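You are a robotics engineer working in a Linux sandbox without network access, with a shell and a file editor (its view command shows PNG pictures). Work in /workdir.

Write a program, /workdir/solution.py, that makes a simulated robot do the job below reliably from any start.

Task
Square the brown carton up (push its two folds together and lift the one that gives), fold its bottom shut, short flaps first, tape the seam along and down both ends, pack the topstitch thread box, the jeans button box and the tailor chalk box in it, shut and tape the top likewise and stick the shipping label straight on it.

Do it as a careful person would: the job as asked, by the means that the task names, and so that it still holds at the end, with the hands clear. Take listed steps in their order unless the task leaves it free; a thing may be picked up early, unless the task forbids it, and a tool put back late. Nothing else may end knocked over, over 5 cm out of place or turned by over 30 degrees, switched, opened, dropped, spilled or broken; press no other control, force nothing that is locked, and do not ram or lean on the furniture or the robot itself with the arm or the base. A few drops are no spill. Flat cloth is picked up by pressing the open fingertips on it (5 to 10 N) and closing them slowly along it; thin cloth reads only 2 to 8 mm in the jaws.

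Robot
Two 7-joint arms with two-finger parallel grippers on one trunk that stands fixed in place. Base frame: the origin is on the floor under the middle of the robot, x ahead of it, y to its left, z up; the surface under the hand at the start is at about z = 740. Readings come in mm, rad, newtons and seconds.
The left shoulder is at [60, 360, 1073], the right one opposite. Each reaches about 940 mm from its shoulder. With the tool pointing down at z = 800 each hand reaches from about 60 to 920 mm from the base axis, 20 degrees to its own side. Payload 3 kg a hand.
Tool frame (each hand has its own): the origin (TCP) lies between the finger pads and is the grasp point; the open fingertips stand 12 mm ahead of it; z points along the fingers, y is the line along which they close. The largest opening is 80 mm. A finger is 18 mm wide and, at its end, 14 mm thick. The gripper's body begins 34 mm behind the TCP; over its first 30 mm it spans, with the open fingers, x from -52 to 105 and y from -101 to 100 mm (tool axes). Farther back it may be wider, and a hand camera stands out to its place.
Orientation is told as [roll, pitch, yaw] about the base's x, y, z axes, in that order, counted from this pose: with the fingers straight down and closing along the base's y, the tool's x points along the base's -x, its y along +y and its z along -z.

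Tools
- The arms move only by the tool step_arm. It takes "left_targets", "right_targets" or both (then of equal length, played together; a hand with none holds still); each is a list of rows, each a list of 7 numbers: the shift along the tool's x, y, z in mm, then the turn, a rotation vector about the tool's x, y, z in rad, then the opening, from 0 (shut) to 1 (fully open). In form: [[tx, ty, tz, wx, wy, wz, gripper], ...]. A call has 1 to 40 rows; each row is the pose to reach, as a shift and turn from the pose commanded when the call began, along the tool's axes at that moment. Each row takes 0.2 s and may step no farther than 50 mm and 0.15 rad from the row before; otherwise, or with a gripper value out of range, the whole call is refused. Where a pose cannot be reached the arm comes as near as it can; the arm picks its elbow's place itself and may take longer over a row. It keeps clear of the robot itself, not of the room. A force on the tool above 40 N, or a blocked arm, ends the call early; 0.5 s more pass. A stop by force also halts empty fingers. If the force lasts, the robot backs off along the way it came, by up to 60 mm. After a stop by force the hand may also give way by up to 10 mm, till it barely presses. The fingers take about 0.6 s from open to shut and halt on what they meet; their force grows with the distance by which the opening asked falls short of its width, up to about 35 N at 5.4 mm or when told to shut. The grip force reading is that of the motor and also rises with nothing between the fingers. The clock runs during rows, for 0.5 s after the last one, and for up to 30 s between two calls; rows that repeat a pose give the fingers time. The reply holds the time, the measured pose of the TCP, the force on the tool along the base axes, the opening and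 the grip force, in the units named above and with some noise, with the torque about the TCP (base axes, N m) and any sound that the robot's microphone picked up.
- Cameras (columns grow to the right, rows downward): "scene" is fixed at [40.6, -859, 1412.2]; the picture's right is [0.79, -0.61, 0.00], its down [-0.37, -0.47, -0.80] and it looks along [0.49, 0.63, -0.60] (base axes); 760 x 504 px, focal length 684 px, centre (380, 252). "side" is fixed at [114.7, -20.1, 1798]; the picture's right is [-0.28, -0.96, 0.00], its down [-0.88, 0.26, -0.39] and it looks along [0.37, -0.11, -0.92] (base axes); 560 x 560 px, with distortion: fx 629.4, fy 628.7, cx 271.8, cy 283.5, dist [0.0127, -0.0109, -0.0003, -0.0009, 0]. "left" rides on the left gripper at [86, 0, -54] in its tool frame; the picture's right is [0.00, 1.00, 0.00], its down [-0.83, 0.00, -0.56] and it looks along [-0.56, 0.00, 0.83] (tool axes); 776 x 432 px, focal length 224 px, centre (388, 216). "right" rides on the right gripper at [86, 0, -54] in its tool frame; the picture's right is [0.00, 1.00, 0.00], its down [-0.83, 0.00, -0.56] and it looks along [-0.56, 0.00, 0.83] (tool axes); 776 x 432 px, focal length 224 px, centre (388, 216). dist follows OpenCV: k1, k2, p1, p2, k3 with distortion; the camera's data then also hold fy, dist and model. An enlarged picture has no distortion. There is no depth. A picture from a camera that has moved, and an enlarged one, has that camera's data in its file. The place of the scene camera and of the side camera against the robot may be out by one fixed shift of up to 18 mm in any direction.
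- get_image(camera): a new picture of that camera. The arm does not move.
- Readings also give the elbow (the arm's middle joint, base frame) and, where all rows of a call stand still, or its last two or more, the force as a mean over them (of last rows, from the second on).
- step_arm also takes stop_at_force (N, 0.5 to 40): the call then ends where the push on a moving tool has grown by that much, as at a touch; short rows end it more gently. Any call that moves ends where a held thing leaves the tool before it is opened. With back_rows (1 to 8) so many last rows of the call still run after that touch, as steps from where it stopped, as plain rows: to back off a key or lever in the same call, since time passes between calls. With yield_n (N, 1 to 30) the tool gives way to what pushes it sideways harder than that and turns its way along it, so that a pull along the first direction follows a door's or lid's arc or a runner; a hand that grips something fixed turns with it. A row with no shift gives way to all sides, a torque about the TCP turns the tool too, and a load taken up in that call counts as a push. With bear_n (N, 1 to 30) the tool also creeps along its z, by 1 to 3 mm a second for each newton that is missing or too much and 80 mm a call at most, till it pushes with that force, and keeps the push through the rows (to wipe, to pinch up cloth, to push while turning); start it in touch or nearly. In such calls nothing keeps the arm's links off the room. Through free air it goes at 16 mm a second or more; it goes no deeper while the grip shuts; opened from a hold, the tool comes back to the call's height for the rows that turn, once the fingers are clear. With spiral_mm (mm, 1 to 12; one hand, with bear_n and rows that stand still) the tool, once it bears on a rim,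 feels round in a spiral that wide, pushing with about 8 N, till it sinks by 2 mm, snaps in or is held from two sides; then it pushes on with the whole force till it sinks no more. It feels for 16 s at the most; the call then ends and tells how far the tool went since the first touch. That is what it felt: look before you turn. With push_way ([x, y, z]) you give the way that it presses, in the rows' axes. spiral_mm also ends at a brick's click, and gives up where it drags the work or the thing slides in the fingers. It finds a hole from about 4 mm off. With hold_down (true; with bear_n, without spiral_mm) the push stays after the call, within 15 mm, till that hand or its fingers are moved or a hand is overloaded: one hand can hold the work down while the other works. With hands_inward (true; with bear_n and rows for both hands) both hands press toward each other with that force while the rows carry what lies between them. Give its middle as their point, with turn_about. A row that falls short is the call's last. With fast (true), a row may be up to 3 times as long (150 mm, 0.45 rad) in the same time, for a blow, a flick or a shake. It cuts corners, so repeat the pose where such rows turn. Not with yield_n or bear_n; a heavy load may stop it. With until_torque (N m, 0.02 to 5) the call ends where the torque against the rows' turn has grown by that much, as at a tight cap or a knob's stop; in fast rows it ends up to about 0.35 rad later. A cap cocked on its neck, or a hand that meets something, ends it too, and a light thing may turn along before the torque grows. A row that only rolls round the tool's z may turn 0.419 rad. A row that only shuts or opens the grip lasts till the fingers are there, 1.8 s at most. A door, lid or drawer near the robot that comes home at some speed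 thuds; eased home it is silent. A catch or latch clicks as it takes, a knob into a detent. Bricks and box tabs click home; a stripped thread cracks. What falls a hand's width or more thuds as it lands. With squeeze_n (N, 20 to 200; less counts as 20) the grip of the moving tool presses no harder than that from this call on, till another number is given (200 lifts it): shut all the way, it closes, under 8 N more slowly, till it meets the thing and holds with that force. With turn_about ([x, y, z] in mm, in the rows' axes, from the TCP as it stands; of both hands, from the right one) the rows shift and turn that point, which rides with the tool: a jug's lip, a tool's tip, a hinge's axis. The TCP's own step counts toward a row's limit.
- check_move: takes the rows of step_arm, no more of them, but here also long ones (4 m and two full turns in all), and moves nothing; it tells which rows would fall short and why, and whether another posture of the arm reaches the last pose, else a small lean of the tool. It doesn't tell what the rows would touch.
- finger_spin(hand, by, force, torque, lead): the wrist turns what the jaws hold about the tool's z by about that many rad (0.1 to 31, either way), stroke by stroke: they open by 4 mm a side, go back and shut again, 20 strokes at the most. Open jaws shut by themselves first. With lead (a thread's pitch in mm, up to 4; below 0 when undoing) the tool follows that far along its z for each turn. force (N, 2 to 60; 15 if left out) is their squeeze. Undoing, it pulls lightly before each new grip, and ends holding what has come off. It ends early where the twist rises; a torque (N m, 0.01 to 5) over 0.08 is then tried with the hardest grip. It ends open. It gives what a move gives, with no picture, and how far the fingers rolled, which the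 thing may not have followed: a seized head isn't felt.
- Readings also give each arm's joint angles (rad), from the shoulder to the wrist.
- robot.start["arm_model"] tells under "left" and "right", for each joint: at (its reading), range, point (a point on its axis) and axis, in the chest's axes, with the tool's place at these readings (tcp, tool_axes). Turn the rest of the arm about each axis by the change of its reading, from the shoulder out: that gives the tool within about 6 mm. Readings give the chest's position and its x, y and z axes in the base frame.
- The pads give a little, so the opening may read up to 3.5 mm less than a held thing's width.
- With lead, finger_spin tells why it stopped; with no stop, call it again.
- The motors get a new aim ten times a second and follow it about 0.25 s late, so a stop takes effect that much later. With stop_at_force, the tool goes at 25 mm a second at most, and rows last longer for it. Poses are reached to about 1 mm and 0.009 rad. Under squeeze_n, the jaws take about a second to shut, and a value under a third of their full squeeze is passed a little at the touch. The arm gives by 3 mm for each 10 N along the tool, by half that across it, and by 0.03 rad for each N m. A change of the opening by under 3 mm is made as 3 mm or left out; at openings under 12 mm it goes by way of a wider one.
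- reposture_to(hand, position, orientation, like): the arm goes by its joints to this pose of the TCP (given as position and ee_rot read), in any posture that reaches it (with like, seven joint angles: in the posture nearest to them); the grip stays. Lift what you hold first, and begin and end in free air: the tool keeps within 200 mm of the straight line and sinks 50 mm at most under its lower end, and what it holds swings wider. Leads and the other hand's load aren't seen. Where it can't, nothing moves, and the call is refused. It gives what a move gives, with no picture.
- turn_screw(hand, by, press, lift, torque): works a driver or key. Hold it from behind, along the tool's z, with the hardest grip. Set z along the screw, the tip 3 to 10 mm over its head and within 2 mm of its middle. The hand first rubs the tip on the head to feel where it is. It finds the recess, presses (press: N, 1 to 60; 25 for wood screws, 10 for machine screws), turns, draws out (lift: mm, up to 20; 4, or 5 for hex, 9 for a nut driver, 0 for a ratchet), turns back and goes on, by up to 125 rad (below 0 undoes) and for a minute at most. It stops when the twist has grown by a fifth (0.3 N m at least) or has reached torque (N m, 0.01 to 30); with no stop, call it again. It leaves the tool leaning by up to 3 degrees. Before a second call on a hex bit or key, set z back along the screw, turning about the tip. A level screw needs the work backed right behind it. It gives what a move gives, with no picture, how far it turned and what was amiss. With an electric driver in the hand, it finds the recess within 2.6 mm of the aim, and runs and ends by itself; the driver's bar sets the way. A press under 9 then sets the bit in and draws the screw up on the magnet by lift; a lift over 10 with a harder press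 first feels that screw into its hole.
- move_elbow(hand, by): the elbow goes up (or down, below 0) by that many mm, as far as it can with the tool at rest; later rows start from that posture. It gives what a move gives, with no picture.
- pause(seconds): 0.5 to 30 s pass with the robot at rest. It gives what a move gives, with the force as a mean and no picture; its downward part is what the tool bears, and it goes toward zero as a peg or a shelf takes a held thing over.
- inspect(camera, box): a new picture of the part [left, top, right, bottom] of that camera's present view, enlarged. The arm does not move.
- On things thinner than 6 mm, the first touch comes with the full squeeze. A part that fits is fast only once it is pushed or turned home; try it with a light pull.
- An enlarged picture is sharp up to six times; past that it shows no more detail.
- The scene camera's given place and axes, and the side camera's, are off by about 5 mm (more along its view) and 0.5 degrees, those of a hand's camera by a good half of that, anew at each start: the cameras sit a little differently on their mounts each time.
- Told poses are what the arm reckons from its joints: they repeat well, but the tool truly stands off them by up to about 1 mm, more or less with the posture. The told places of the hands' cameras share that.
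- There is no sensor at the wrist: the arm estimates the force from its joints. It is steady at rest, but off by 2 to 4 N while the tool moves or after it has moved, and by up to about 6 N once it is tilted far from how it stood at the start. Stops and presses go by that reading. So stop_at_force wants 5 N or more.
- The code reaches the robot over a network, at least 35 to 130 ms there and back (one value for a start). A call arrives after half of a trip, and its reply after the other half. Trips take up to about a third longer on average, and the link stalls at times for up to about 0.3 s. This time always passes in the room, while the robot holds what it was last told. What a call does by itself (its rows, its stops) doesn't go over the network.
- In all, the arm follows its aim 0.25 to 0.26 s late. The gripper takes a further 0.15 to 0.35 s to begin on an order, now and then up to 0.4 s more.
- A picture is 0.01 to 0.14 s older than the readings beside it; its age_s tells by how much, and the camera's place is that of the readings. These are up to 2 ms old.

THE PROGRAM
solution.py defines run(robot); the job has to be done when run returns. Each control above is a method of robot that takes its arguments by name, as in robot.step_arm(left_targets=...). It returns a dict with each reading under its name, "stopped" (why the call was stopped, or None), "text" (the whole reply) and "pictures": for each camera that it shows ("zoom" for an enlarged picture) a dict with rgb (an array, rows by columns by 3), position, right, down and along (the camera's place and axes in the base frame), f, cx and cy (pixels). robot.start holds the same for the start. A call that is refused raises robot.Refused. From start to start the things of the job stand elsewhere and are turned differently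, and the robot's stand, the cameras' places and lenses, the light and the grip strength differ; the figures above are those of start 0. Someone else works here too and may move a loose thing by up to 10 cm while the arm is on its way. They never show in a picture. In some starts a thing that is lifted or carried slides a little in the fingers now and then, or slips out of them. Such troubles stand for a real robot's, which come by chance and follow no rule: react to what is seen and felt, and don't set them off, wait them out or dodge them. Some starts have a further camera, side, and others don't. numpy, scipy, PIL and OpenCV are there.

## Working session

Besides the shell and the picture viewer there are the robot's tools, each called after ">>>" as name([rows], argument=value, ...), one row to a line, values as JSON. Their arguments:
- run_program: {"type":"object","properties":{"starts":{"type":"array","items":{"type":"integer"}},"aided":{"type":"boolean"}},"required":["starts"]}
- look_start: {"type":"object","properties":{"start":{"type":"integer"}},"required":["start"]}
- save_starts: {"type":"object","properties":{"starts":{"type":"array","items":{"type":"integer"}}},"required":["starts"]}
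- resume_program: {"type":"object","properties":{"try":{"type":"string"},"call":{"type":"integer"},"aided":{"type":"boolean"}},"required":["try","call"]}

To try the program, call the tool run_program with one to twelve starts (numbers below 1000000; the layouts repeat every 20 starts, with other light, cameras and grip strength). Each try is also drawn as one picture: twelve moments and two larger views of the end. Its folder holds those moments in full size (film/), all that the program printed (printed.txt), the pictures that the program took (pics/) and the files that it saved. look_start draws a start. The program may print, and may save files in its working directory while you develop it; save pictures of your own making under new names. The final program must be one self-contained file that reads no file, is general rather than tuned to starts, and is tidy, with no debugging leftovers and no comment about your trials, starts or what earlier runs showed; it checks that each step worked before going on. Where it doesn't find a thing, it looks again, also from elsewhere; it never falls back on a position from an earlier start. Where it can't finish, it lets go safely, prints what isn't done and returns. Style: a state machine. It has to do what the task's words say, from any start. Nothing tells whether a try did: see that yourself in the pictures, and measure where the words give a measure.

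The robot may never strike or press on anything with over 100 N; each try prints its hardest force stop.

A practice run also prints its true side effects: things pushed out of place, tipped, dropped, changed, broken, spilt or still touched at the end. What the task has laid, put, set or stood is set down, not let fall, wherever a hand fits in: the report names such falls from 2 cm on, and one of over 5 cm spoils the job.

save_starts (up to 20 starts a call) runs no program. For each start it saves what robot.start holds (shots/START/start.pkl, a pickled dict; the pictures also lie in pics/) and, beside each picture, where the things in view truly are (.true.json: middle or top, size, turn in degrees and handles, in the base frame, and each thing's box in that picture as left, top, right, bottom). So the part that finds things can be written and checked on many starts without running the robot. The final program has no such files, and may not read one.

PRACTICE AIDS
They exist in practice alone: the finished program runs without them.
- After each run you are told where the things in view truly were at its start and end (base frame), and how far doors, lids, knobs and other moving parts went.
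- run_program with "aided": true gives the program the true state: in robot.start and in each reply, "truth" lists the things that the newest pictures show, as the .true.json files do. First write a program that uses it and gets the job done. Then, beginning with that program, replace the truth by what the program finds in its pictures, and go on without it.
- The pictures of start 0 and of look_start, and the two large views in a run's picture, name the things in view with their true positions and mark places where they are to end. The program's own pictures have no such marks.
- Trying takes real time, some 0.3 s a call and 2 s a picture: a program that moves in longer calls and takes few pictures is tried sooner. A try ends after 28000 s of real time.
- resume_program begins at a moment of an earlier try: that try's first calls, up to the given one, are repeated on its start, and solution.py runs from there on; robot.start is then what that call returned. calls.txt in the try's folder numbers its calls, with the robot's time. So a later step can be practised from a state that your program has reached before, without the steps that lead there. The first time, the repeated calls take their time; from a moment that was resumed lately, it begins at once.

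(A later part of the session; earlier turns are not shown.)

```bash
cd /workdir; cat src/a_geom.py src/c_arms.py
```

```text
"""Sets up, packs, tapes and labels a carton with two arms.

Lengths are in mm and angles in degrees. Heights called h are counted from the table top.
"""
from collections import namedtuple
from itertools import product

import cv2
import numpy as np
from scipy.optimize import least_squares
from scipy.spatial.transform import Rotation

X, Y, Z = np.eye(3)
HANDS = ("left", "right")
SIDE = {"left": 1, "right": -1}

TABLE_Z, TABLE_DEPTH, TABLE_WIDTH = 740.0, 700.0, 1200.0
LENGTH, WIDTH, FLAP = 223.0, 154.0, 76.0    # the carton, between the middles of its walls
LONG_HINGE, SHORT_HINGE = 51.0, 47.0        # from half the height of the walls
LABEL_SIZE, FEEDER_HEIGHT, TAPE_WIDTH = (114.0, 76.0), 75.0, 48.0

Stance = namedtuple("Stance", "middle top")     # heights of the middle of the walls and of the shut upper end
BOTTOM_UP, UPRIGHT = Stance(126.0, 179.0), Stance(51.0, 104.0)
RIGHT_WAY_UP, STANDING, OVERTURNED = -1, 0, 1   # how the tape gun rests; also the side on which its handle lies

# Colours are told as log(red / green), log(green / blue). A box's tint is that of its rim, less that of pale things.
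PALE = (0.12, 0.17)
Good = namedtuple("Good", "size tint")
GOODS = {"topstitch thread box": Good((100.0, 50.0, 34.0), (0.43, 0.26)),
         "tailor chalk box": Good((80.0, 52.0, 24.0), (-0.02, 0.42)),
         "jeans button box": Good((75.0, 48.0, 30.0), (-0.08, -0.22))}


class Setback(Exception):
    """A step did not work."""


class Refusal(Setback):
    """The robot did not take a call, and nothing moved."""


# ---------------------------------------------------------------- geometry

def vec(*values):
    return np.array(values, float)


def norm(v):
    return np.linalg.norm(v, axis=-1)


def unit(v):
    v = np.asarray(v, float)
    return v / norm(v)[..., None]


def sin(angle):
    return np.sin(np.radians(angle))


def cos(angle):
    return np.cos(np.radians(angle))


def wrap(angle, period=360, about=0):
    """The angle, changed by whole periods so as to lie nearest to `about`."""
    return about + (angle - about + period / 2) % period - period / 2


def rot(axis, angle):
    return Rotation.from_rotvec(unit(axis) * np.radians(angle)).as_matrix()


def rotvec(R):
    return Rotation.from_matrix(R).as_rotvec()


def down(yaw):
    """Tool axes with the fingers straight down; the camera looks toward `yaw`."""
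    return rot(Z, yaw) @ np.diag([-1.0, 1.0, -1.0])


def frame(fingers, closing):
    """Tool axes from the way the fingers point and the line along which they close."""
    z = unit(fingers)
    y = unit(closing - z * (closing @ z))
    return np.column_stack([np.cross(y, z), y, z])


def grid(*axes):
    return np.stack(np.meshgrid(*axes, indexing="ij"), -1).reshape(-1, len(axes))


def span(low, high, step):
    return np.linspace(low, high, int(np.ceil(abs(high - low) / step)) + 1)


def around(place, radius):
    return (place.x - radius, place.x + radius), (place.y - radius, place.y + radius)


class Place(namedtuple("Place", "x y yaw")):
    """A frame on the table top: x along the thing, y to the left of that, z up."""

    @property
    def axes(self):
        c, s = cos(self.yaw), sin(self.yaw)
        return np.array([[c, -s, 0], [s, c, 0], [0, 0, 1]])

    def world(self, points):
        return np.asarray(points, float) @ self.axes.T + (self.x, self.y, TABLE_Z)

    def local(self, points):
        return (np.asarray(points, float) - (self.x, self.y, TABLE_Z)) @ self.axes

    def moved(self, along=0, across=0, turn=0):
        return Place(*self.world((along, across, 0))[:2], self.yaw + turn)

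    def facing(self, yaw, period=180):
        """The same place of a symmetric thing, told with the yaw nearest to this one."""
        return Place(self.x, self.y, wrap(self.yaw, period, yaw))

    def toward(self, other, part):
        return Place(*(np.add(self, part * np.subtract(other, self))))

    def distance(self, other):
        return np.hypot(self.x - other.x, self.y - other.y)

    def near(self, other, distance, angle):
        return self.distance(other) < distance and abs(wrap(self.yaw - other.yaw)) < angle


# ---------------------------------------------------------------- arms and cameras

Pose = namedtuple("Pose", "p R opening", defaults=(None, None, None))   # what is None stays as it is
HIGH = TABLE_Z + 340                                                    # a tool up here passes over everything
TWIST = 145                                                             # how far a wrist is turned to either side


def at(place, pose):
    """A pose, taken from the frame of a place into the base frame."""
    p, R, opening = pose
    return Pose(None if p is None else place.world(p), None if R is None else place.axes @ R, opening)


def placed(ways, place):
    """Waypoints, each {hand: pose}, taken from the frame of a place into the base frame."""
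    return [{hand: at(place, pose) for hand, pose in way.items()} for way in ways]


def only(hand, *poses):
    return [{hand: pose} for pose in poses]


def shifted(pose, shift):
    return pose._replace(p=pose.p + shift)


def heading(hand, p):
    """The direction from a hand's shoulder to a point."""
    return np.degrees(np.arctan2(p[1] - 360 * SIDE[hand], p[0] - 60))


def unwound(hand, place):
    """The place, told with the yaw at which a hand over it is least twisted; and that twist."""
    untwisted = heading(hand, place) - 43 * SIDE[hand]
    place = place.facing(untwisted, 360)
    return place, place.yaw - untwisted


def reach_left(hand, pose):
    """By how much an arm could stretch farther than it does at this pose."""
    way = (pose.p - 210 * pose.R[:, 2] - (60, 360 * SIDE[hand], 1073)) @ pose.R
    return 719 - np.hypot(norm(way[:2]) - 88, way[2])


def within_reach(hand, pose):
    """The pose, drawn as far toward the shoulder as the arm needs."""
    nearer = (shifted(pose, -distance * (rot(Z, heading(hand, pose.p)) @ X)) for distance in range(0, 200, 10))
    return next((each for each in nearer if reach_left(hand, each) > 12), pose)


def upright_posture(hand, pose):
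    """Joint angles, in rad, with the elbow up and the wrist unwound, for a tool that points about down."""
    way = heading(hand, pose.p)
    roll = wrap(np.degrees(np.arctan2(-pose.R[0, 1], pose.R[1, 1])) - way, 360, -43 * SIDE[hand])
    return [np.radians(-SIDE[hand] * way), 0.1, 0, 2.1, 0, 1.0, np.radians(SIDE[hand] * roll)]


def look_pose(target, azimuth, elevation, distance):
    """The tool's pose from which its camera has the target in the middle of the part that the fingers leave free."""
    R = rot(Z, azimuth) @ rot(Y, elevation - 70) @ down(0)
    way = rot(Z, azimuth) @ vec(cos(elevation), 0, -sin(elevation))
    return Pose(target - distance * way - R @ vec(86, 0, -54), R, 80)


class Arms:
    """Moves the tools through waypoints in the base frame and keeps track of the commanded poses."""

    def __init__(self, robot):
        self.robot, self.reply, self.heard, self.moves = robot, robot.start, "", 0
        self.aim = {hand: Pose(*self.pose(hand)[:2], self.width(hand)) for hand in HANDS}

    def call(self, control, **arguments):
        try:
            reply = getattr(self.robot, control)(**arguments)
        except self.robot.Refused as refusal:
            raise Refusal(f"{control} was refused: {refusal}") from None
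        if "left_position" in reply:
            self.reply = reply
        self.moves += control in ("step_arm", "reposture_to")
        self.heard += " ".join(line for line in reply["text"].splitlines() if "heard" in line)
        return reply

    def pose(self, hand):
        R = Rotation.from_euler("xyz", self.reply[hand + "_ee_rot"]).as_matrix() @ down(0)
        return Pose(np.array(self.reply[hand + "_position"]), R)

    def width(self, hand):
        return self.reply[hand + "_grip_width"]

    def force(self, hand):
        return np.array(self.reply[hand + "_ft_force"])

    def sync(self, *hands):
        for hand in hands:
            self.aim[hand] = Pose(*self.pose(hand)[:2], self.aim[hand].opening)

    def pause(self, seconds=0.6):
        self.call("pause", seconds=seconds)

    def steps(self, ways, speed, spin):
        """The waypoints, split into steps of one row each."""
        now = {hand: self.aim[hand] for hand in HANDS if any(hand in way for way in ways)}
        for way in ways:
            goal = {hand: Pose(*(old if new is None else new for old, new in zip(now[hand], way.get(hand, Pose()))))
                    for hand in now}
            shifts = {hand: goal[hand].p - now[hand].p for hand in now}
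            turns = {hand: rotvec(now[hand].R.T @ goal[hand].R) for hand in now}
            seconds = max(max(norm(shifts[hand]) / speed, np.degrees(norm(turns[hand])) / spin) for hand in now)
            count = max(1, int(np.ceil(seconds / 0.2 - 1e-6)))
            for part in np.arange(1, count + 1) / count:
                yield {hand: Pose(now[hand].p + part * shifts[hand],
                                  now[hand].R @ Rotation.from_rotvec(part * turns[hand]).as_matrix(),
                                  goal[hand].opening) for hand in now}
            now = goal

    def row(self, hand, pose):
        p, R, _ = self.aim[hand]
        return [float(v) for v in (*(R.T @ (pose.p - p)), *rotvec(R.T @ pose.R), np.clip(pose.opening / 80, 0, 1))]

    def move(self, ways, speed=200, spin=35, **options):
        """Runs through the waypoints at mm and degrees a second. Tells whether a touch that was asked for ended it."""
        steps = list(self.steps(ways, speed, spin))
        while steps:
            rows = {hand: [self.row(hand, step[hand]) for step in steps[:40]] for hand in steps[0]}
            wide = [i for each in rows.values() for i, row in enumerate(each) if norm(row[3:6]) > 2.6]
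            count = min(wide + [len(steps), 40])
            reply = self.call("step_arm", **{hand + "_targets": rows[hand][:count] for hand in rows}, **options)
            self.aim.update(steps[count - 1])
            steps = steps[count:]
            if reply["stopped"] and "as much as was asked" in reply["text"]:
                self.sync(*rows)
                return True
            if reply["stopped"] or "out of reach" in reply["text"]:
                self.sync(*HANDS)
                if "left the tool" in reply["text"]:
                    raise Setback("what the hand held slipped out")
                raise Setback("the arm was stopped" if reply["stopped"] else "a pose was out of reach")
            if "bear_n" in options:
                self.sync(*rows)
        return False

    def go(self, hand, *poses, **options):
        return self.move(only(hand, *poses), **options)

    def by(self, hand, shift, **options):
        return self.go(hand, shifted(self.aim[hand], shift), **options)

    def grip(self, hand, opening, **options):
        """Sets the fingers and gives the width at which they end."""
        self.go(hand, Pose(opening=opening), Pose(), **options)
        self.pause()
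        return self.width(hand)

    def rise(self, *hands):
        low = {hand: self.aim[hand] for hand in hands if self.aim[hand].p[2] < HIGH - 10}
        if low:
            self.move([{hand: within_reach(hand, pose._replace(p=vec(*pose.p[:2], h))) for hand, pose in low.items()}
                       for h in (max(HIGH - 100, *(pose.p[2] for pose in low.values())), HIGH)])

    def travel(self, hand, pose, posture=None):
        """Goes up, and then by the joints to a pose in free air, with the arm in a known posture."""
        (p, R, opening), pose = self.aim[hand], within_reach(hand, pose)
        if norm(p - pose.p) < 3 and norm(rotvec(R.T @ pose.R)) < 0.02 and pose.opening == opening and not posture:
            return
        self.rise(hand)
        if pose.opening is not None and pose.opening != self.aim[hand].opening:
            self.go(hand, Pose(opening=pose.opening))
        try:
            self.reposture(hand, pose, posture)
        except Refusal:
            self.reposture(hand, Pose(vec(480, 300 * SIDE[hand] - 100, HIGH + 40), down(0)))
            self.reposture(hand, pose, posture)

    def reposture(self, hand, pose, posture=None):
        reply = self.call("reposture_to", hand=hand, position=pose.p.tolist(),
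                          orientation=Rotation.from_matrix(pose.R @ down(0)).as_euler("xyz").tolist(),
                          like=[float(q) for q in posture or upright_posture(hand, pose)])
        self.sync(hand)
        if reply["stopped"] or norm(self.aim[hand].p - pose.p) > 15:
            self.sync(*HANDS)
            raise Setback("the arm did not get there")


class Cameras:
    """The two hand cameras."""

    def __init__(self, arms):
        self.arms = arms
        self.mounts = {hand: np.zeros(6) for hand in HANDS}
        self.first = {hand: (arms.robot.start["pictures"][hand], arms.pose(hand)) for hand in HANDS}

    def view(self, hand, points=None):
        """A new picture; enlarged, if points are given, to the part that holds them."""
        if points is None:
            picture = self.arms.call("get_image", camera=hand)["pictures"][hand]
        else:
            picture = self.arms.call("inspect", camera=hand, box=self.box(hand, points))["pictures"]["zoom"]
        return View(picture, self.mounts[hand], self.arms.width(hand))

    def box(self, hand, points):
        (picture, then), now = self.first[hand], self.arms.pose(hand)
        pixels = View(picture, self.mounts[hand]).project((points - now.p) @ now.R @ then.R.T + then.p)
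        size = np.array(picture["rgb"].shape[1::-1])
        low = np.clip(pixels.min(0), 0, size - 60)
        return [int(v) for v in (*low, *np.clip(pixels.max(0), low + 60, size))]
```

```bash
cd /workdir; sed -n 1,480p src/e_job.py
```

```text
# ---------------------------------------------------------------- the job

Load = namedtuple("Load", "name place width")       # a thing in a hand, where it came from, and the grip's width
FINDERS = {"gun": find_gun, "label": find_label, "flat": find_flat,
           **{name: lambda view, xs, ys, name=name: find_good(view, name, xs, ys) for name in GOODS}}
# Where the cameras look from: the hand, the point on the table from its near right corner, and the azimuth.
STATIONS = (("left", (250, 920), 0), ("right", (250, 330), 0), ("left", (260, 830), -110), ("right", (230, 600), 100),
            ("left", (330, 700), -30), ("right", (330, 450), 45))
VIEWPOINTS = ((60, 55), (85, 52), (48, 46))     # azimuth and elevation for looking with both cameras


def corners(xs, ys, hs=(0, 80)):
    return grid(xs, ys, np.add(hs, TABLE_Z))


class Job:
    """A state machine. Each state looks, does one step and names the next state; most come back to check their work."""

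    def __init__(self, robot):
        self.arms = Arms(robot)
        self.cameras = Cameras(self.arms)
        self.table = self.gun_home = self.gun_park = self.squaring_place = self.work_place = None
        self.things = {}                # the last known places of what lies on the table
        self.held = {}                  # for a hand: its load
        self.astray = set()             # what has slipped out and not been set down since
        self.stance, self.flap_angles = BOTTOM_UP, np.zeros((2, 2))
        self.strips = 0                 # of tape, on the end that is up
        self.packed, self.floor = [], 4.0       # what is in the carton, and how high that reaches
        self.carton_place = self.last_look = self.views = None

    def run(self):
        state, visits = "survey", {}
        while state != "done":
            key = (state, self.stance, len(self.packed))
            visits[key] = visits.get(key, 0) + 1
            if visits[key] > 20:
                print(f"Not done: the step '{state}' kept failing, and the steps after it are left out.")
                state = "return_gun" if self.gun_home and state != "return_gun" else "done"
                continue
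            try:
                state = getattr(self, state)()
            except Setback as reason:
                print(f"{state}: {reason}")
                self.let_go()
        self.let_go()

    def let_go(self):
        """Puts down what the hands hold and takes them clear."""
        for step in (self.take_stock, self.back_off, self.put_down, lambda: self.arms.rise(*HANDS)):
            try:
                step()
            except Setback as reason:
                print(f"letting go: {reason}")

    def take_stock(self):
        """Forgets what has slipped out. A carton in the hand is set down, and any other load is lifted clear."""
        self.arms.sync(*HANDS)
        self.arms.pause()
        for hand, load in list(self.held.items()):
            p = self.arms.aim[hand].p
            if self.arms.width(hand) < load.width / 2:
                del self.held[hand]
                if load.name in self.things:
                    self.things[load.name] = Place(*p[:2], load.place.yaw)
                    self.astray.add(load.name)
            elif load.name == "carton":
                del self.held[hand]
                self.arms.by(hand, Z * (TABLE_Z + 150 - p[2]), speed=25, stop_at_force=6)
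            elif load.name == "gun":
                self.arms.by(hand, 100 * Z)
            else:
                self.arms.rise(hand)

    def back_off(self):
        for hand in HANDS:
            p, R, opening = self.arms.aim[hand]
            if p[2] < HIGH - 30 and hand not in self.held:
                self.arms.grip(hand, max(opening, min(80, self.arms.width(hand) + 14)))
                self.arms.go(hand, Pose(p - 50 * R[:, 2] + 15 * Z), speed=60)

    def put_down(self):
        for hand, load in list(self.held.items()):
            if load.name == "gun":
                self.put_gun(load.place)
            elif load.name in GOODS:
                self.carry_good(load.name, load.place, 0)
                self.set_good(load.name, load.place, self.floor)

    def take(self, hand, name, place, low, high, squeeze=200):
        """Shuts the fingers on a thing that is between `low` and `high` wide."""
        width = self.arms.grip(hand, 0, squeeze_n=squeeze)
        if not low < width < high:
            raise Setback(f"the fingers missed the {name}")
        self.held[hand] = Load(name, place, width)

    def release(self, hand, opening):
        self.arms.grip(hand, opening)
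        del self.held[hand]

    def free_place(self, name, body, room, reach):
        """A place within this reach to which the body of a thing can be slid, and for which `room` tells enough."""
        place, blocks = self.things[name], self.blocks(name)

        def merit(goal):
            route = np.vstack([place.toward(goal, part).world(body) for part in span(0.25, 1, 0.125)])
            x, y, _ = self.table.local(goal.world(body.mean(0)))
            gaps = (clearance(route, blocks) + 5, room(goal), x - 60, y - 60, TABLE_WIDTH - 60 - y, 12)
            return min(gaps) - 0.02 * goal.distance(place)

        shifts = np.linspace(-reach, reach, 19)
        return max((Place(place.x + x, place.y + y, place.yaw) for x, y in grid(shifts, shifts)), key=merit)

    def slide(self, hand, name, spots, goal, force):
        """Presses on a thing at the one of its spots that has room, and slides it."""
        place, blocks = self.things[name], self.blocks(name)
        tools = [down(turn) @ rot(Y, lean) for lean in (0, -15, 15) for turn in range(0, 360, 30)
                 if abs(unwound(hand, place.moved(turn=turn))[1]) < TWIST - 20]
        options = [[at(there, Pose(spot - 12 * R[:, 2], R, 24)) for there in (place, goal)] for spot in spots for R in tools]
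        press, end = max(options, key=lambda poses: min(room_for(hand, poses, blocks), 15))
        self.note("slide", name, np.array(place), np.array(goal), room_for(hand, (press, end), blocks), place.local(press.p))
        self.make_room(np.vstack([arm_points(hand, pose) for pose in (press, end)]))
        self.feel_down(hand, shifted(press, 5 * Z), 40)
        self.arms.go(hand, *[Pose()] * 9, bear_n=force)
        self.arms.by(hand, end.p - press.p, speed=40, bear_n=force)
        self.arms.by(hand, 100 * Z)
        self.things[name] = goal

    def feel_down(self, hand, pose, leeway):
        """Goes over a pose and slowly down to it, since things may have been knocked about. It may end `leeway` short."""
        self.arms.travel(hand, pose._replace(p=vec(*pose.p[:2], HIGH - 40)))
        if self.arms.go(hand, pose, stop_at_force=9) and self.arms.aim[hand].p[2] > pose.p[2] + leeway:
            raise Setback("the fingers came down on something")

    # ------------------------------------------------------------ looking

    def blocks(self, *left_out):
        blocks = [block for name, place in self.things.items() if name not in left_out for block in blocks_of(name, place)]
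        if self.carton_place and "carton" not in left_out:
            blocks.append(carton_block(self.carton_place, self.flap_angles, self.stance))
        return blocks

    def view_from(self, hand, point, azimuth):
        """Goes to a station. Gives its view and the part of the table that this covers."""
        target = self.table.moved(*point)
        self.arms.travel(hand, look_pose(target.world((0, 0, 0)), azimuth, 72, 460))
        xs, ys = around(target, 330)
        xs = (self.table.x - 60, xs[1])
        ys = (max(ys[0], self.table.y - 30), min(ys[1], self.table.y + TABLE_WIDTH + 30))
        return self.cameras.view(hand, corners(xs, ys, [0])), xs, ys

    def stand_aside(self, hand):
        self.arms.travel(hand, look_pose(vec(480, 420 * SIDE[hand] - 130, TABLE_Z), 0, 72, 460))

    def search(self, name):
        """Looks for a thing all over the table."""
        for hand in HANDS:
            self.stand_aside(hand)
        for hand, point, azimuth in STATIONS:
            found = FINDERS[name](*self.view_from(hand, point, azimuth))
            self.stand_aside(hand)
            if found:
                self.things[name] = found.place
                return found.place
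        raise Setback(f"the {name} is nowhere to be seen")

    def close_look(self, name, hand, hover):
        """Brings a hand over a thing, to the pose that `hover` gives for its place, till it is seen there. Gives its fit."""
        for _ in range(4):
            place = self.things[name]
            pose = hover(place)
            if name in self.astray or clearance(hand_points(pose), self.blocks()) < 25:
                pose = pose._replace(p=vec(*pose.p[:2], HIGH - 40))
            self.arms.travel(hand, pose)
            xs, ys = around(place, 260)
            found = FINDERS[name](self.cameras.view(hand, corners(xs, ys)), xs, ys)
            self.things[name] = found.place.facing(place.yaw, 180 if name in GOODS else 360) if found else self.search(name)
            if found and self.things[name].near(place, 15, 8):
                return found._replace(place=self.things[name])
        raise Setback(f"the {name} does not stay where it was seen")

    def both_views(self, middle, radius, height, viewpoint):
        """Views of a thing on the table from its near left and its near right. The hand in the other's way goes first."""
        target, (azimuth, elevation) = middle.world((0, 0, height / 2)), viewpoint
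        for hand in sorted(HANDS, key=lambda hand: SIDE[hand] * (self.arms.aim[hand].p[1] - middle.y)):
            self.arms.travel(hand, look_pose(target, -azimuth * SIDE[hand], elevation, 500 - height / 4))
        self.views = [self.cameras.view(hand, corners(*around(middle, radius), (0, height))) for hand in HANDS]
        return self.views

    def remembered(self, look):
        """The result of a look, which is taken anew only if an arm has moved since."""
        if self.last_look is None or self.last_look[:2] != (look, self.arms.moves):
            result = look()
            self.last_look = (look, self.arms.moves, result)
        return self.last_look[2]

    def see_lying(self):
        for _ in range(2):
            for viewpoint, radius in zip(VIEWPOINTS, (230, 320, 320)):
                views = self.both_views(self.things["flat"].moved(50), radius, 130, viewpoint)
                if lying := find_lying(views, self.things["flat"]):
                    self.things["flat"] = lying.place
                    return lying
            self.search("flat")
        raise Setback("the lying carton cannot be made out")

    def carton_about(self, guess, radius, viewpoint):
        """The carton, if it stands near the guess. In a wide view it may be turned any way."""
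        try:
            views = self.both_views(guess, radius, self.stance.top + FLAP, viewpoint)
        except Refusal:
            return None
        guesses = [guess.moved(turn=turn) for turn in ((0, 60, -60) if radius > 250 else [0])]
        sealed = self.strips and best_of(find_sealed(views, each, self.stance) for each in guesses)
        return sealed or best_of(find_carton(views, each, self.stance) for each in guesses)

    def see_carton(self):
        """Looks where the carton was, then around there. If it seems to stand elsewhere, it gets a second look."""
        looks = [((0, 0, 0), 170, VIEWPOINTS[0]), ((0, 0, 0), 280, VIEWPOINTS[1])]
        looks += [(shift, 280, VIEWPOINTS[0]) for shift in ((0, 170, 0), (0, -150, 0), (150, 0, 0))]
        for shift, radius, viewpoint in looks + [((0, 0, 0), 260, VIEWPOINTS[2])]:
            carton = self.carton_about(Place(*np.add(self.carton_place, shift)), radius, viewpoint)
            if carton and not carton.place.facing(self.carton_place.yaw).near(self.carton_place, 60, 25):
                carton = self.carton_about(carton.place, 190, VIEWPOINTS[0])
            if carton:
                self.carton_place, self.flap_angles = carton.place, np.array([carton.short, carton.long])
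                return carton
        raise Setback("the standing carton cannot be made out")

    def see_leaflet(self):
        """Looks for the leaflet with the right camera, from where that is."""
        xs, ys = self.table.x + vec(280, 640), self.table.y + vec(50, TABLE_WIDTH - 50)
        if leaflet := find_leaflet(self.cameras.view("right"), xs, ys):
            self.things["leaflet"] = leaflet

    def tape_is_whole(self, place):
        """Whether the tape covers the seam and runs down both ends. The cameras have just looked at the carton."""
        seam = max(tape_share(view, place, seam_points(self.stance)) for view in self.views)
        self.stand_aside("left")
        tails = []
        for end in (-1, 1):
            points = tail_points(self.stance, end)
            middle = place.world(points.mean(0))
            self.arms.travel("right", look_pose(middle, place.yaw + 90 + 40 * end, 55, 380 - self.stance.top / 2))
            tails.append(tape_share(self.cameras.view("right", middle + grid(*[(-70, 70)] * 3)), place, points))
        self.note("tape", seam * 100, np.array(tails) * 100)
        return seam > 0.92 and min(tails) > 0.8

    # ------------------------------------------------------------ states: getting ready

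    def survey(self):
        self.stand_aside("left")
        for x, y, elevation in ((430, -650, 74), (480, -600, 70), (400, -700, 72)):
            if self.table is None:
                self.arms.travel("right", look_pose(vec(x, y, TABLE_Z), 0, elevation, 480))
                self.table = find_table(self.cameras.view("right"))
        if self.table is None:
            raise Setback("the edges of the table are not to be seen")
        sightings = []
        for count, (hand, point, azimuth) in enumerate(STATIONS):
            if count >= 4 and {each.name for each in sightings if each.fit.score > 0.6} == set(FINDERS):
                break
            if count >= 2:
                self.stand_aside(HANDS[hand == "left"])
            view, xs, ys = self.view_from(hand, point, azimuth)
            fits = {name: find(view, xs, ys) for name, find in FINDERS.items()}
            sightings += [Sighting(hand, name, found) for name, found in fits.items() if found]
            if "leaflet" not in self.things and hand == "right":
                self.see_leaflet()
        if missing := set(FINDERS) - {each.name for each in sightings}:
            raise Setback(f"not found: {', '.join(missing)}")
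        sightings = sum((agreeing([each for each in sightings if each.name == name]) for name in FINDERS), [])
        pads = {hand: find_pads(picture, pose.p, pose.R) for hand, (picture, pose) in self.cameras.first.items()}
        self.cameras.mounts, places = calibrate(sightings, pads)
        self.things.update(places)
        return "park_gun"

    def park_gun(self):
        """The gun lies too near the carton for the right hand to work; it waits at the end of the table."""
        places = [Place(self.table.x + x, max(self.table.y + y, -790), 5) for x, y in grid(span(180, 330, 15), (105, 125))]
        self.gun_park, _ = roomiest(places, GUN_ROOM, self.blocks("gun"),
                                    lambda place: 0.05 * place.distance(Place(500, -800, 0)))
        self.move_gun(self.gun_park)
        return "place_flat"

    # ------------------------------------------------------------ handling the gun

    def see_gun(self):
        def hover(place):
            place, twist = unwound("right", place)
            return at(place.moved(turn=np.clip(twist, -TWIST, TWIST) - twist), Pose(vec(-48, 0, 170), down(0), 80))

        return self.close_look("gun", "right", hover)

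    def free_place_for_gun(self, rest):
        return self.free_place("gun", gun_outline(rest), lambda goal: self.room_for_gun(goal, rest), 315)

    def grip_gun(self, place, grip, squeeze):
        if "gun" in self.astray:
            self.feel_down("right", grip._replace(opening=44), 4)
        else:
            self.arms.go("right", shifted(grip, 50 * Z)._replace(opening=44), speed=150)
            if self.arms.go("right", grip, stop_at_force=10):
                raise Setback("the fingers came down on something")
        self.take("right", "gun", place, 18, 26, squeeze)

    def room_for_gun(self, place, rest):
        """The room for handling a fallen gun here. It has to be able to turn, if only past the tall leaflet."""
        (need, poses), blocks = gun_handling(place, rest), self.blocks("gun")
        if need == "toppling":
            fallen = toppled(place).world(gun_outline(RIGHT_WAY_UP))
            gap = min(clearance(fallen, blocks), self.table.local(fallen)[:, :2].min())
        else:
            near = blocks if need == "slewing" else self.blocks("gun", "carton", "label", "flat", *GOODS)
            gap = clearance(place.world(np.insert(circle(0, 0, 150), 2, 20, 1)), near)
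        return min(room_for("right", poses[::2] + poses[-1:], blocks), gap)

    def take_gun(self):
        """Lifts the gun a little and tells from where. One that has fallen is first slid free and turned as it needs."""
        for attempt in range(8):
            found = self.remembered(self.see_gun)
            place, rest = unwound("right", found.place)[0], found.extras
            need, poses = gun_handling(place, rest)
            self.note("gun", np.array(place), need, rest, self.room_for_gun(place, rest))
            if need == "toppling":
                self.topple_gun(place, poses)
            elif "gun" in self.astray and attempt < 5 and self.room_for_gun(place, rest) < 5:
                self.slide("right", "gun", gun_spots(rest), self.free_place_for_gun(rest), 10)
            elif need == "slewing":
                self.turn_gun_round(place, poses)
            elif need == "raising":
                self.turn_gun_up(place, poses)
            else:
                self.grip_gun(place, poses[0], 200)
                self.gun_home = self.gun_home or place
                self.arms.by("right", 45 * Z, speed=100)
                return place
        raise Setback("the gun does not come to lie right")

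    def topple_gun(self, place, poses):
        """Takes the standing gun by its roll to where there is room, and tips it over onto its side plate."""
        goal = self.free_place_for_gun(STANDING)
        rolling = [shifted(pose, vec(goal.x - place.x, goal.y - place.y, 2)) for pose in poses]
        self.note("slide", "standing", np.array(goal), self.room_for_gun(goal, STANDING))
        self.make_room(arm_points("right", poses[0]))
        self.feel_down("right", poses[0]._replace(opening=80), 4)
        self.take("right", "gun", place, 44, 62, 20)
        try:
            self.arms.go("right", shifted(poses[0], 2 * Z), *rolling, speed=50, spin=20)
        finally:
            del self.held["right"]
        self.arms.grip("right", 80)
        self.arms.by("right", -70 * rolling[-1].R[:, 2], speed=40)
        self.things["gun"] = toppled(goal)

    def turn_gun_round(self, place, poses):
        """Slews the gun on the table, with the hand the other way round."""
        self.grip_gun(place, poses[0], 200)
        try:
            self.arms.go("right", *(shifted(pose, 4 * Z) for pose in poses), poses[-1], speed=60, spin=20)
        finally:
            del self.held["right"]
        self.arms.grip("right", 44)
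        self.things["gun"] = place.moved(turn=np.degrees(rotvec(poses[-1].R @ poses[0].R.T)[2]))

    def turn_gun_up(self, place, raising):
        """Raises the gun by the end of its handle till it hangs, and lays it down on its other side."""
        goal = Place(max(self.table.x + 170, 470), max(self.table.y + 170, -620), -35)
        start, end = raising[-1], at(goal, gun_raised(RIGHT_WAY_UP, 76))
        carrying = [Pose(start.p + part * (end.p - start.p), rot(Z, yaw) @ rot(Y, 66 * part - 30) @ down(0))
                    for part, yaw in zip(np.linspace(0, 1, 5), np.linspace(place.yaw, goal.yaw + 180, 5))]
        self.grip_gun(place, raising[0], 20)
        under = np.vstack([Place(*pose.p[:2], 0).world(footprint(-80, 80, -80, 80)) for pose in carrying])
        lift = passing_height(under, self.blocks("gun"))
        try:
            self.arms.go("right", *raising, speed=100, spin=20)
            self.arms.go("right", *(shifted(pose, lift * Z) for pose in carrying), shifted(end, 35 * Z), speed=100, spin=30)
            self.arms.by("right", -65 * Z, speed=25, stop_at_force=6)
            angle = np.degrees(np.arcsin(min(0.96, (self.arms.aim["right"].p[2] - TABLE_Z) / GUN_SWING)))
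            lowering = [at(goal, gun_raised(RIGHT_WAY_UP, each)) for each in span(angle - 6, 7, 8)]
            self.arms.go("right", *lowering, speed=80, spin=20)
        finally:
            del self.held["right"]
        self.arms.grip("right", 44)
        self.things["gun"] = goal

    def move_gun(self, goal):
        start = self.take_gun()
        route = [start.toward(goal, part) for part in np.linspace(0, 1, 9)]
        height = passing_height(np.vstack([place.world(GUN_ROOM) for place in route]), self.blocks("gun", "leaflet"))
        self.arms.go("right", *(at(place, shifted(GUN_GRIP, height * Z)) for place in route), speed=150, spin=23)
        self.put_gun(goal)

    def put_gun(self, place):
        height = self.arms.aim["right"].p[2] - TABLE_Z - GUN_GRIP.p[2]
        self.arms.go("right", *(at(place, shifted(GUN_GRIP, h * Z)) for h in (height, 15)), speed=150, spin=23)
        self.arms.go("right", at(place, shifted(GUN_GRIP, -5 * Z)), speed=25, stop_at_force=6)
        self.release("right", 44)
        self.things["gun"] = place
        if place.near(self.gun_park, 15, 8):
            self.astray.discard("gun")
        self.arms.rise("right")

    # ------------------------------------------------------------ states: setting the carton up

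    def fit_for_squaring(self, place):
        on_table = place.world(grid((-110, 260), [-50], [0]))[:, 0].min() > self.table.x + 25
        pinch = at(place, tube_pinch(90, 35))
        return on_table and wrist_room(pinch) > 230 and 400 < place.x < 630 and place.y < -95 and abs(place.yaw + 90) < 21

    def place_flat(self):
        flat, room = self.remembered(self.see_lying).place, squaring_room()
        self.squaring_place = flat
        if self.fit_for_squaring(flat) and clearance(flat.world(room), self.blocks("flat")) > 9:
            return "square_up"
        places = list(filter(self.fit_for_squaring,
                             map(Place._make, grid(span(420, 610, 10), span(-300, -110, 10), span(-105, -75, 5)))))

        def cost(place):
            return 0.05 * place.distance(Place(485, -190, 0)) + 0.15 * abs(place.yaw + 90) + 0.01 * place.distance(flat)

        gaps = np.array([min(clearance(place.world(room), self.blocks("flat", *GOODS)), 14) for place in places])
        places = [place for place, gap in zip(places, gaps) if gap > gaps.max() - 2]
        goal, _ = roomiest(places, room, self.blocks("flat"), cost)
        for name in GOODS:
            if clearance(goal.world(room), blocks_of(name, self.things[name])) < 9:
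                self.stand_aside("right")
                self.see_good(name)
                self.slide_good(name, goal.world(room))
                self.see_good(name)
                return "place_flat"
        if flat.near(goal, 6, 2):
            return "square_up"
        self.drag_flat(flat, goal.facing(flat.yaw, 360))
        return "place_flat"

    def drag_flat(self, start, goal):
        """Presses on the flat carton with both hands and slides it, by way of a place where it has room to turn."""
        start, goal = start.moved(75), goal.moved(75)
        points = np.vstack([FLAT_FOOTPRINT, swept([flat_press(180)])]) - 75 * X

        def merit(via):
            route = [a.toward(b, part) for a, b in ((start, via), (via, goal)) for part in (0.25, 0.5, 0.75, 1)]
            gap = min(clearance(place.world(points), self.blocks("flat")) for place in route)
            return min(gap, 15) - 0.05 * (via.distance(start) + via.distance(goal)) - 0.01 * via.distance(middle)

        middle = start.toward(goal, 0.5)
        vias = [Place(middle.x + x, middle.y + y, middle.yaw) for x, y in grid(span(-100, 100, 20), span(-100, 100, 20))]
        route = [start, max((via for via in vias if via.x > self.table.x + 60), key=merit), goal]
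        for places in ([route] if abs(goal.yaw - start.yaw) < 55 else [route[:2], route[1:]]):
            press = flat_press(90 - (places[0].yaw + places[-1].yaw) / 2)

            def both(place, up):
                return placed([{hand: shifted(pose, up * Z) for hand, pose in press.items()}], place.moved(-75))

            self.arms.move(both(places[0], 150) + both(places[0], 9))
            self.arms.move(both(places[0], 9) * 9, bear_n=8)
            depth = np.mean([self.arms.aim[hand].p[2] for hand in HANDS]) - TABLE_Z - 24
            self.note("pressed", depth, self.arms.force("left"), self.arms.force("right"))
            ways = [way for a, b in zip(places, places[1:]) for part in (0.25, 0.5, 0.75, 1)
                    for way in both(a.toward(b, part), depth)]
            self.arms.move(ways, speed=50, spin=14, bear_n=8)
            self.arms.move(both(places[-1], 150))
            self.things["flat"] = places[-1].moved(-75)

    def square_up(self):
        place, angle, _ = self.remembered(self.see_lying)
        if angle > 85:
            return "stand_up"
        if angle < 10 and not place.near(self.squaring_place, 8, 3):
            return "place_flat"
        stop, pusher, out = fold_stop(angle), fold_pusher(angle), vec(cos(angle), 0, sin(angle))
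        ways = [{"left": shifted(stop, vec(-5 - back * (9 + angle), 0, up)), "right": shifted(pusher, 11 * out + up * Z)}
                for back, up in ((1, 150), (0.3, 25), (0, 0))]
        self.arms.move(placed(ways[:2], place))
        self.arms.sync(*HANDS)
        if self.arms.move(placed(ways[2:], place), stop_at_force=10):
            raise Setback("the fingers came down on something")
        self.arms.move(placed(only("left", stop), place), speed=25)
```

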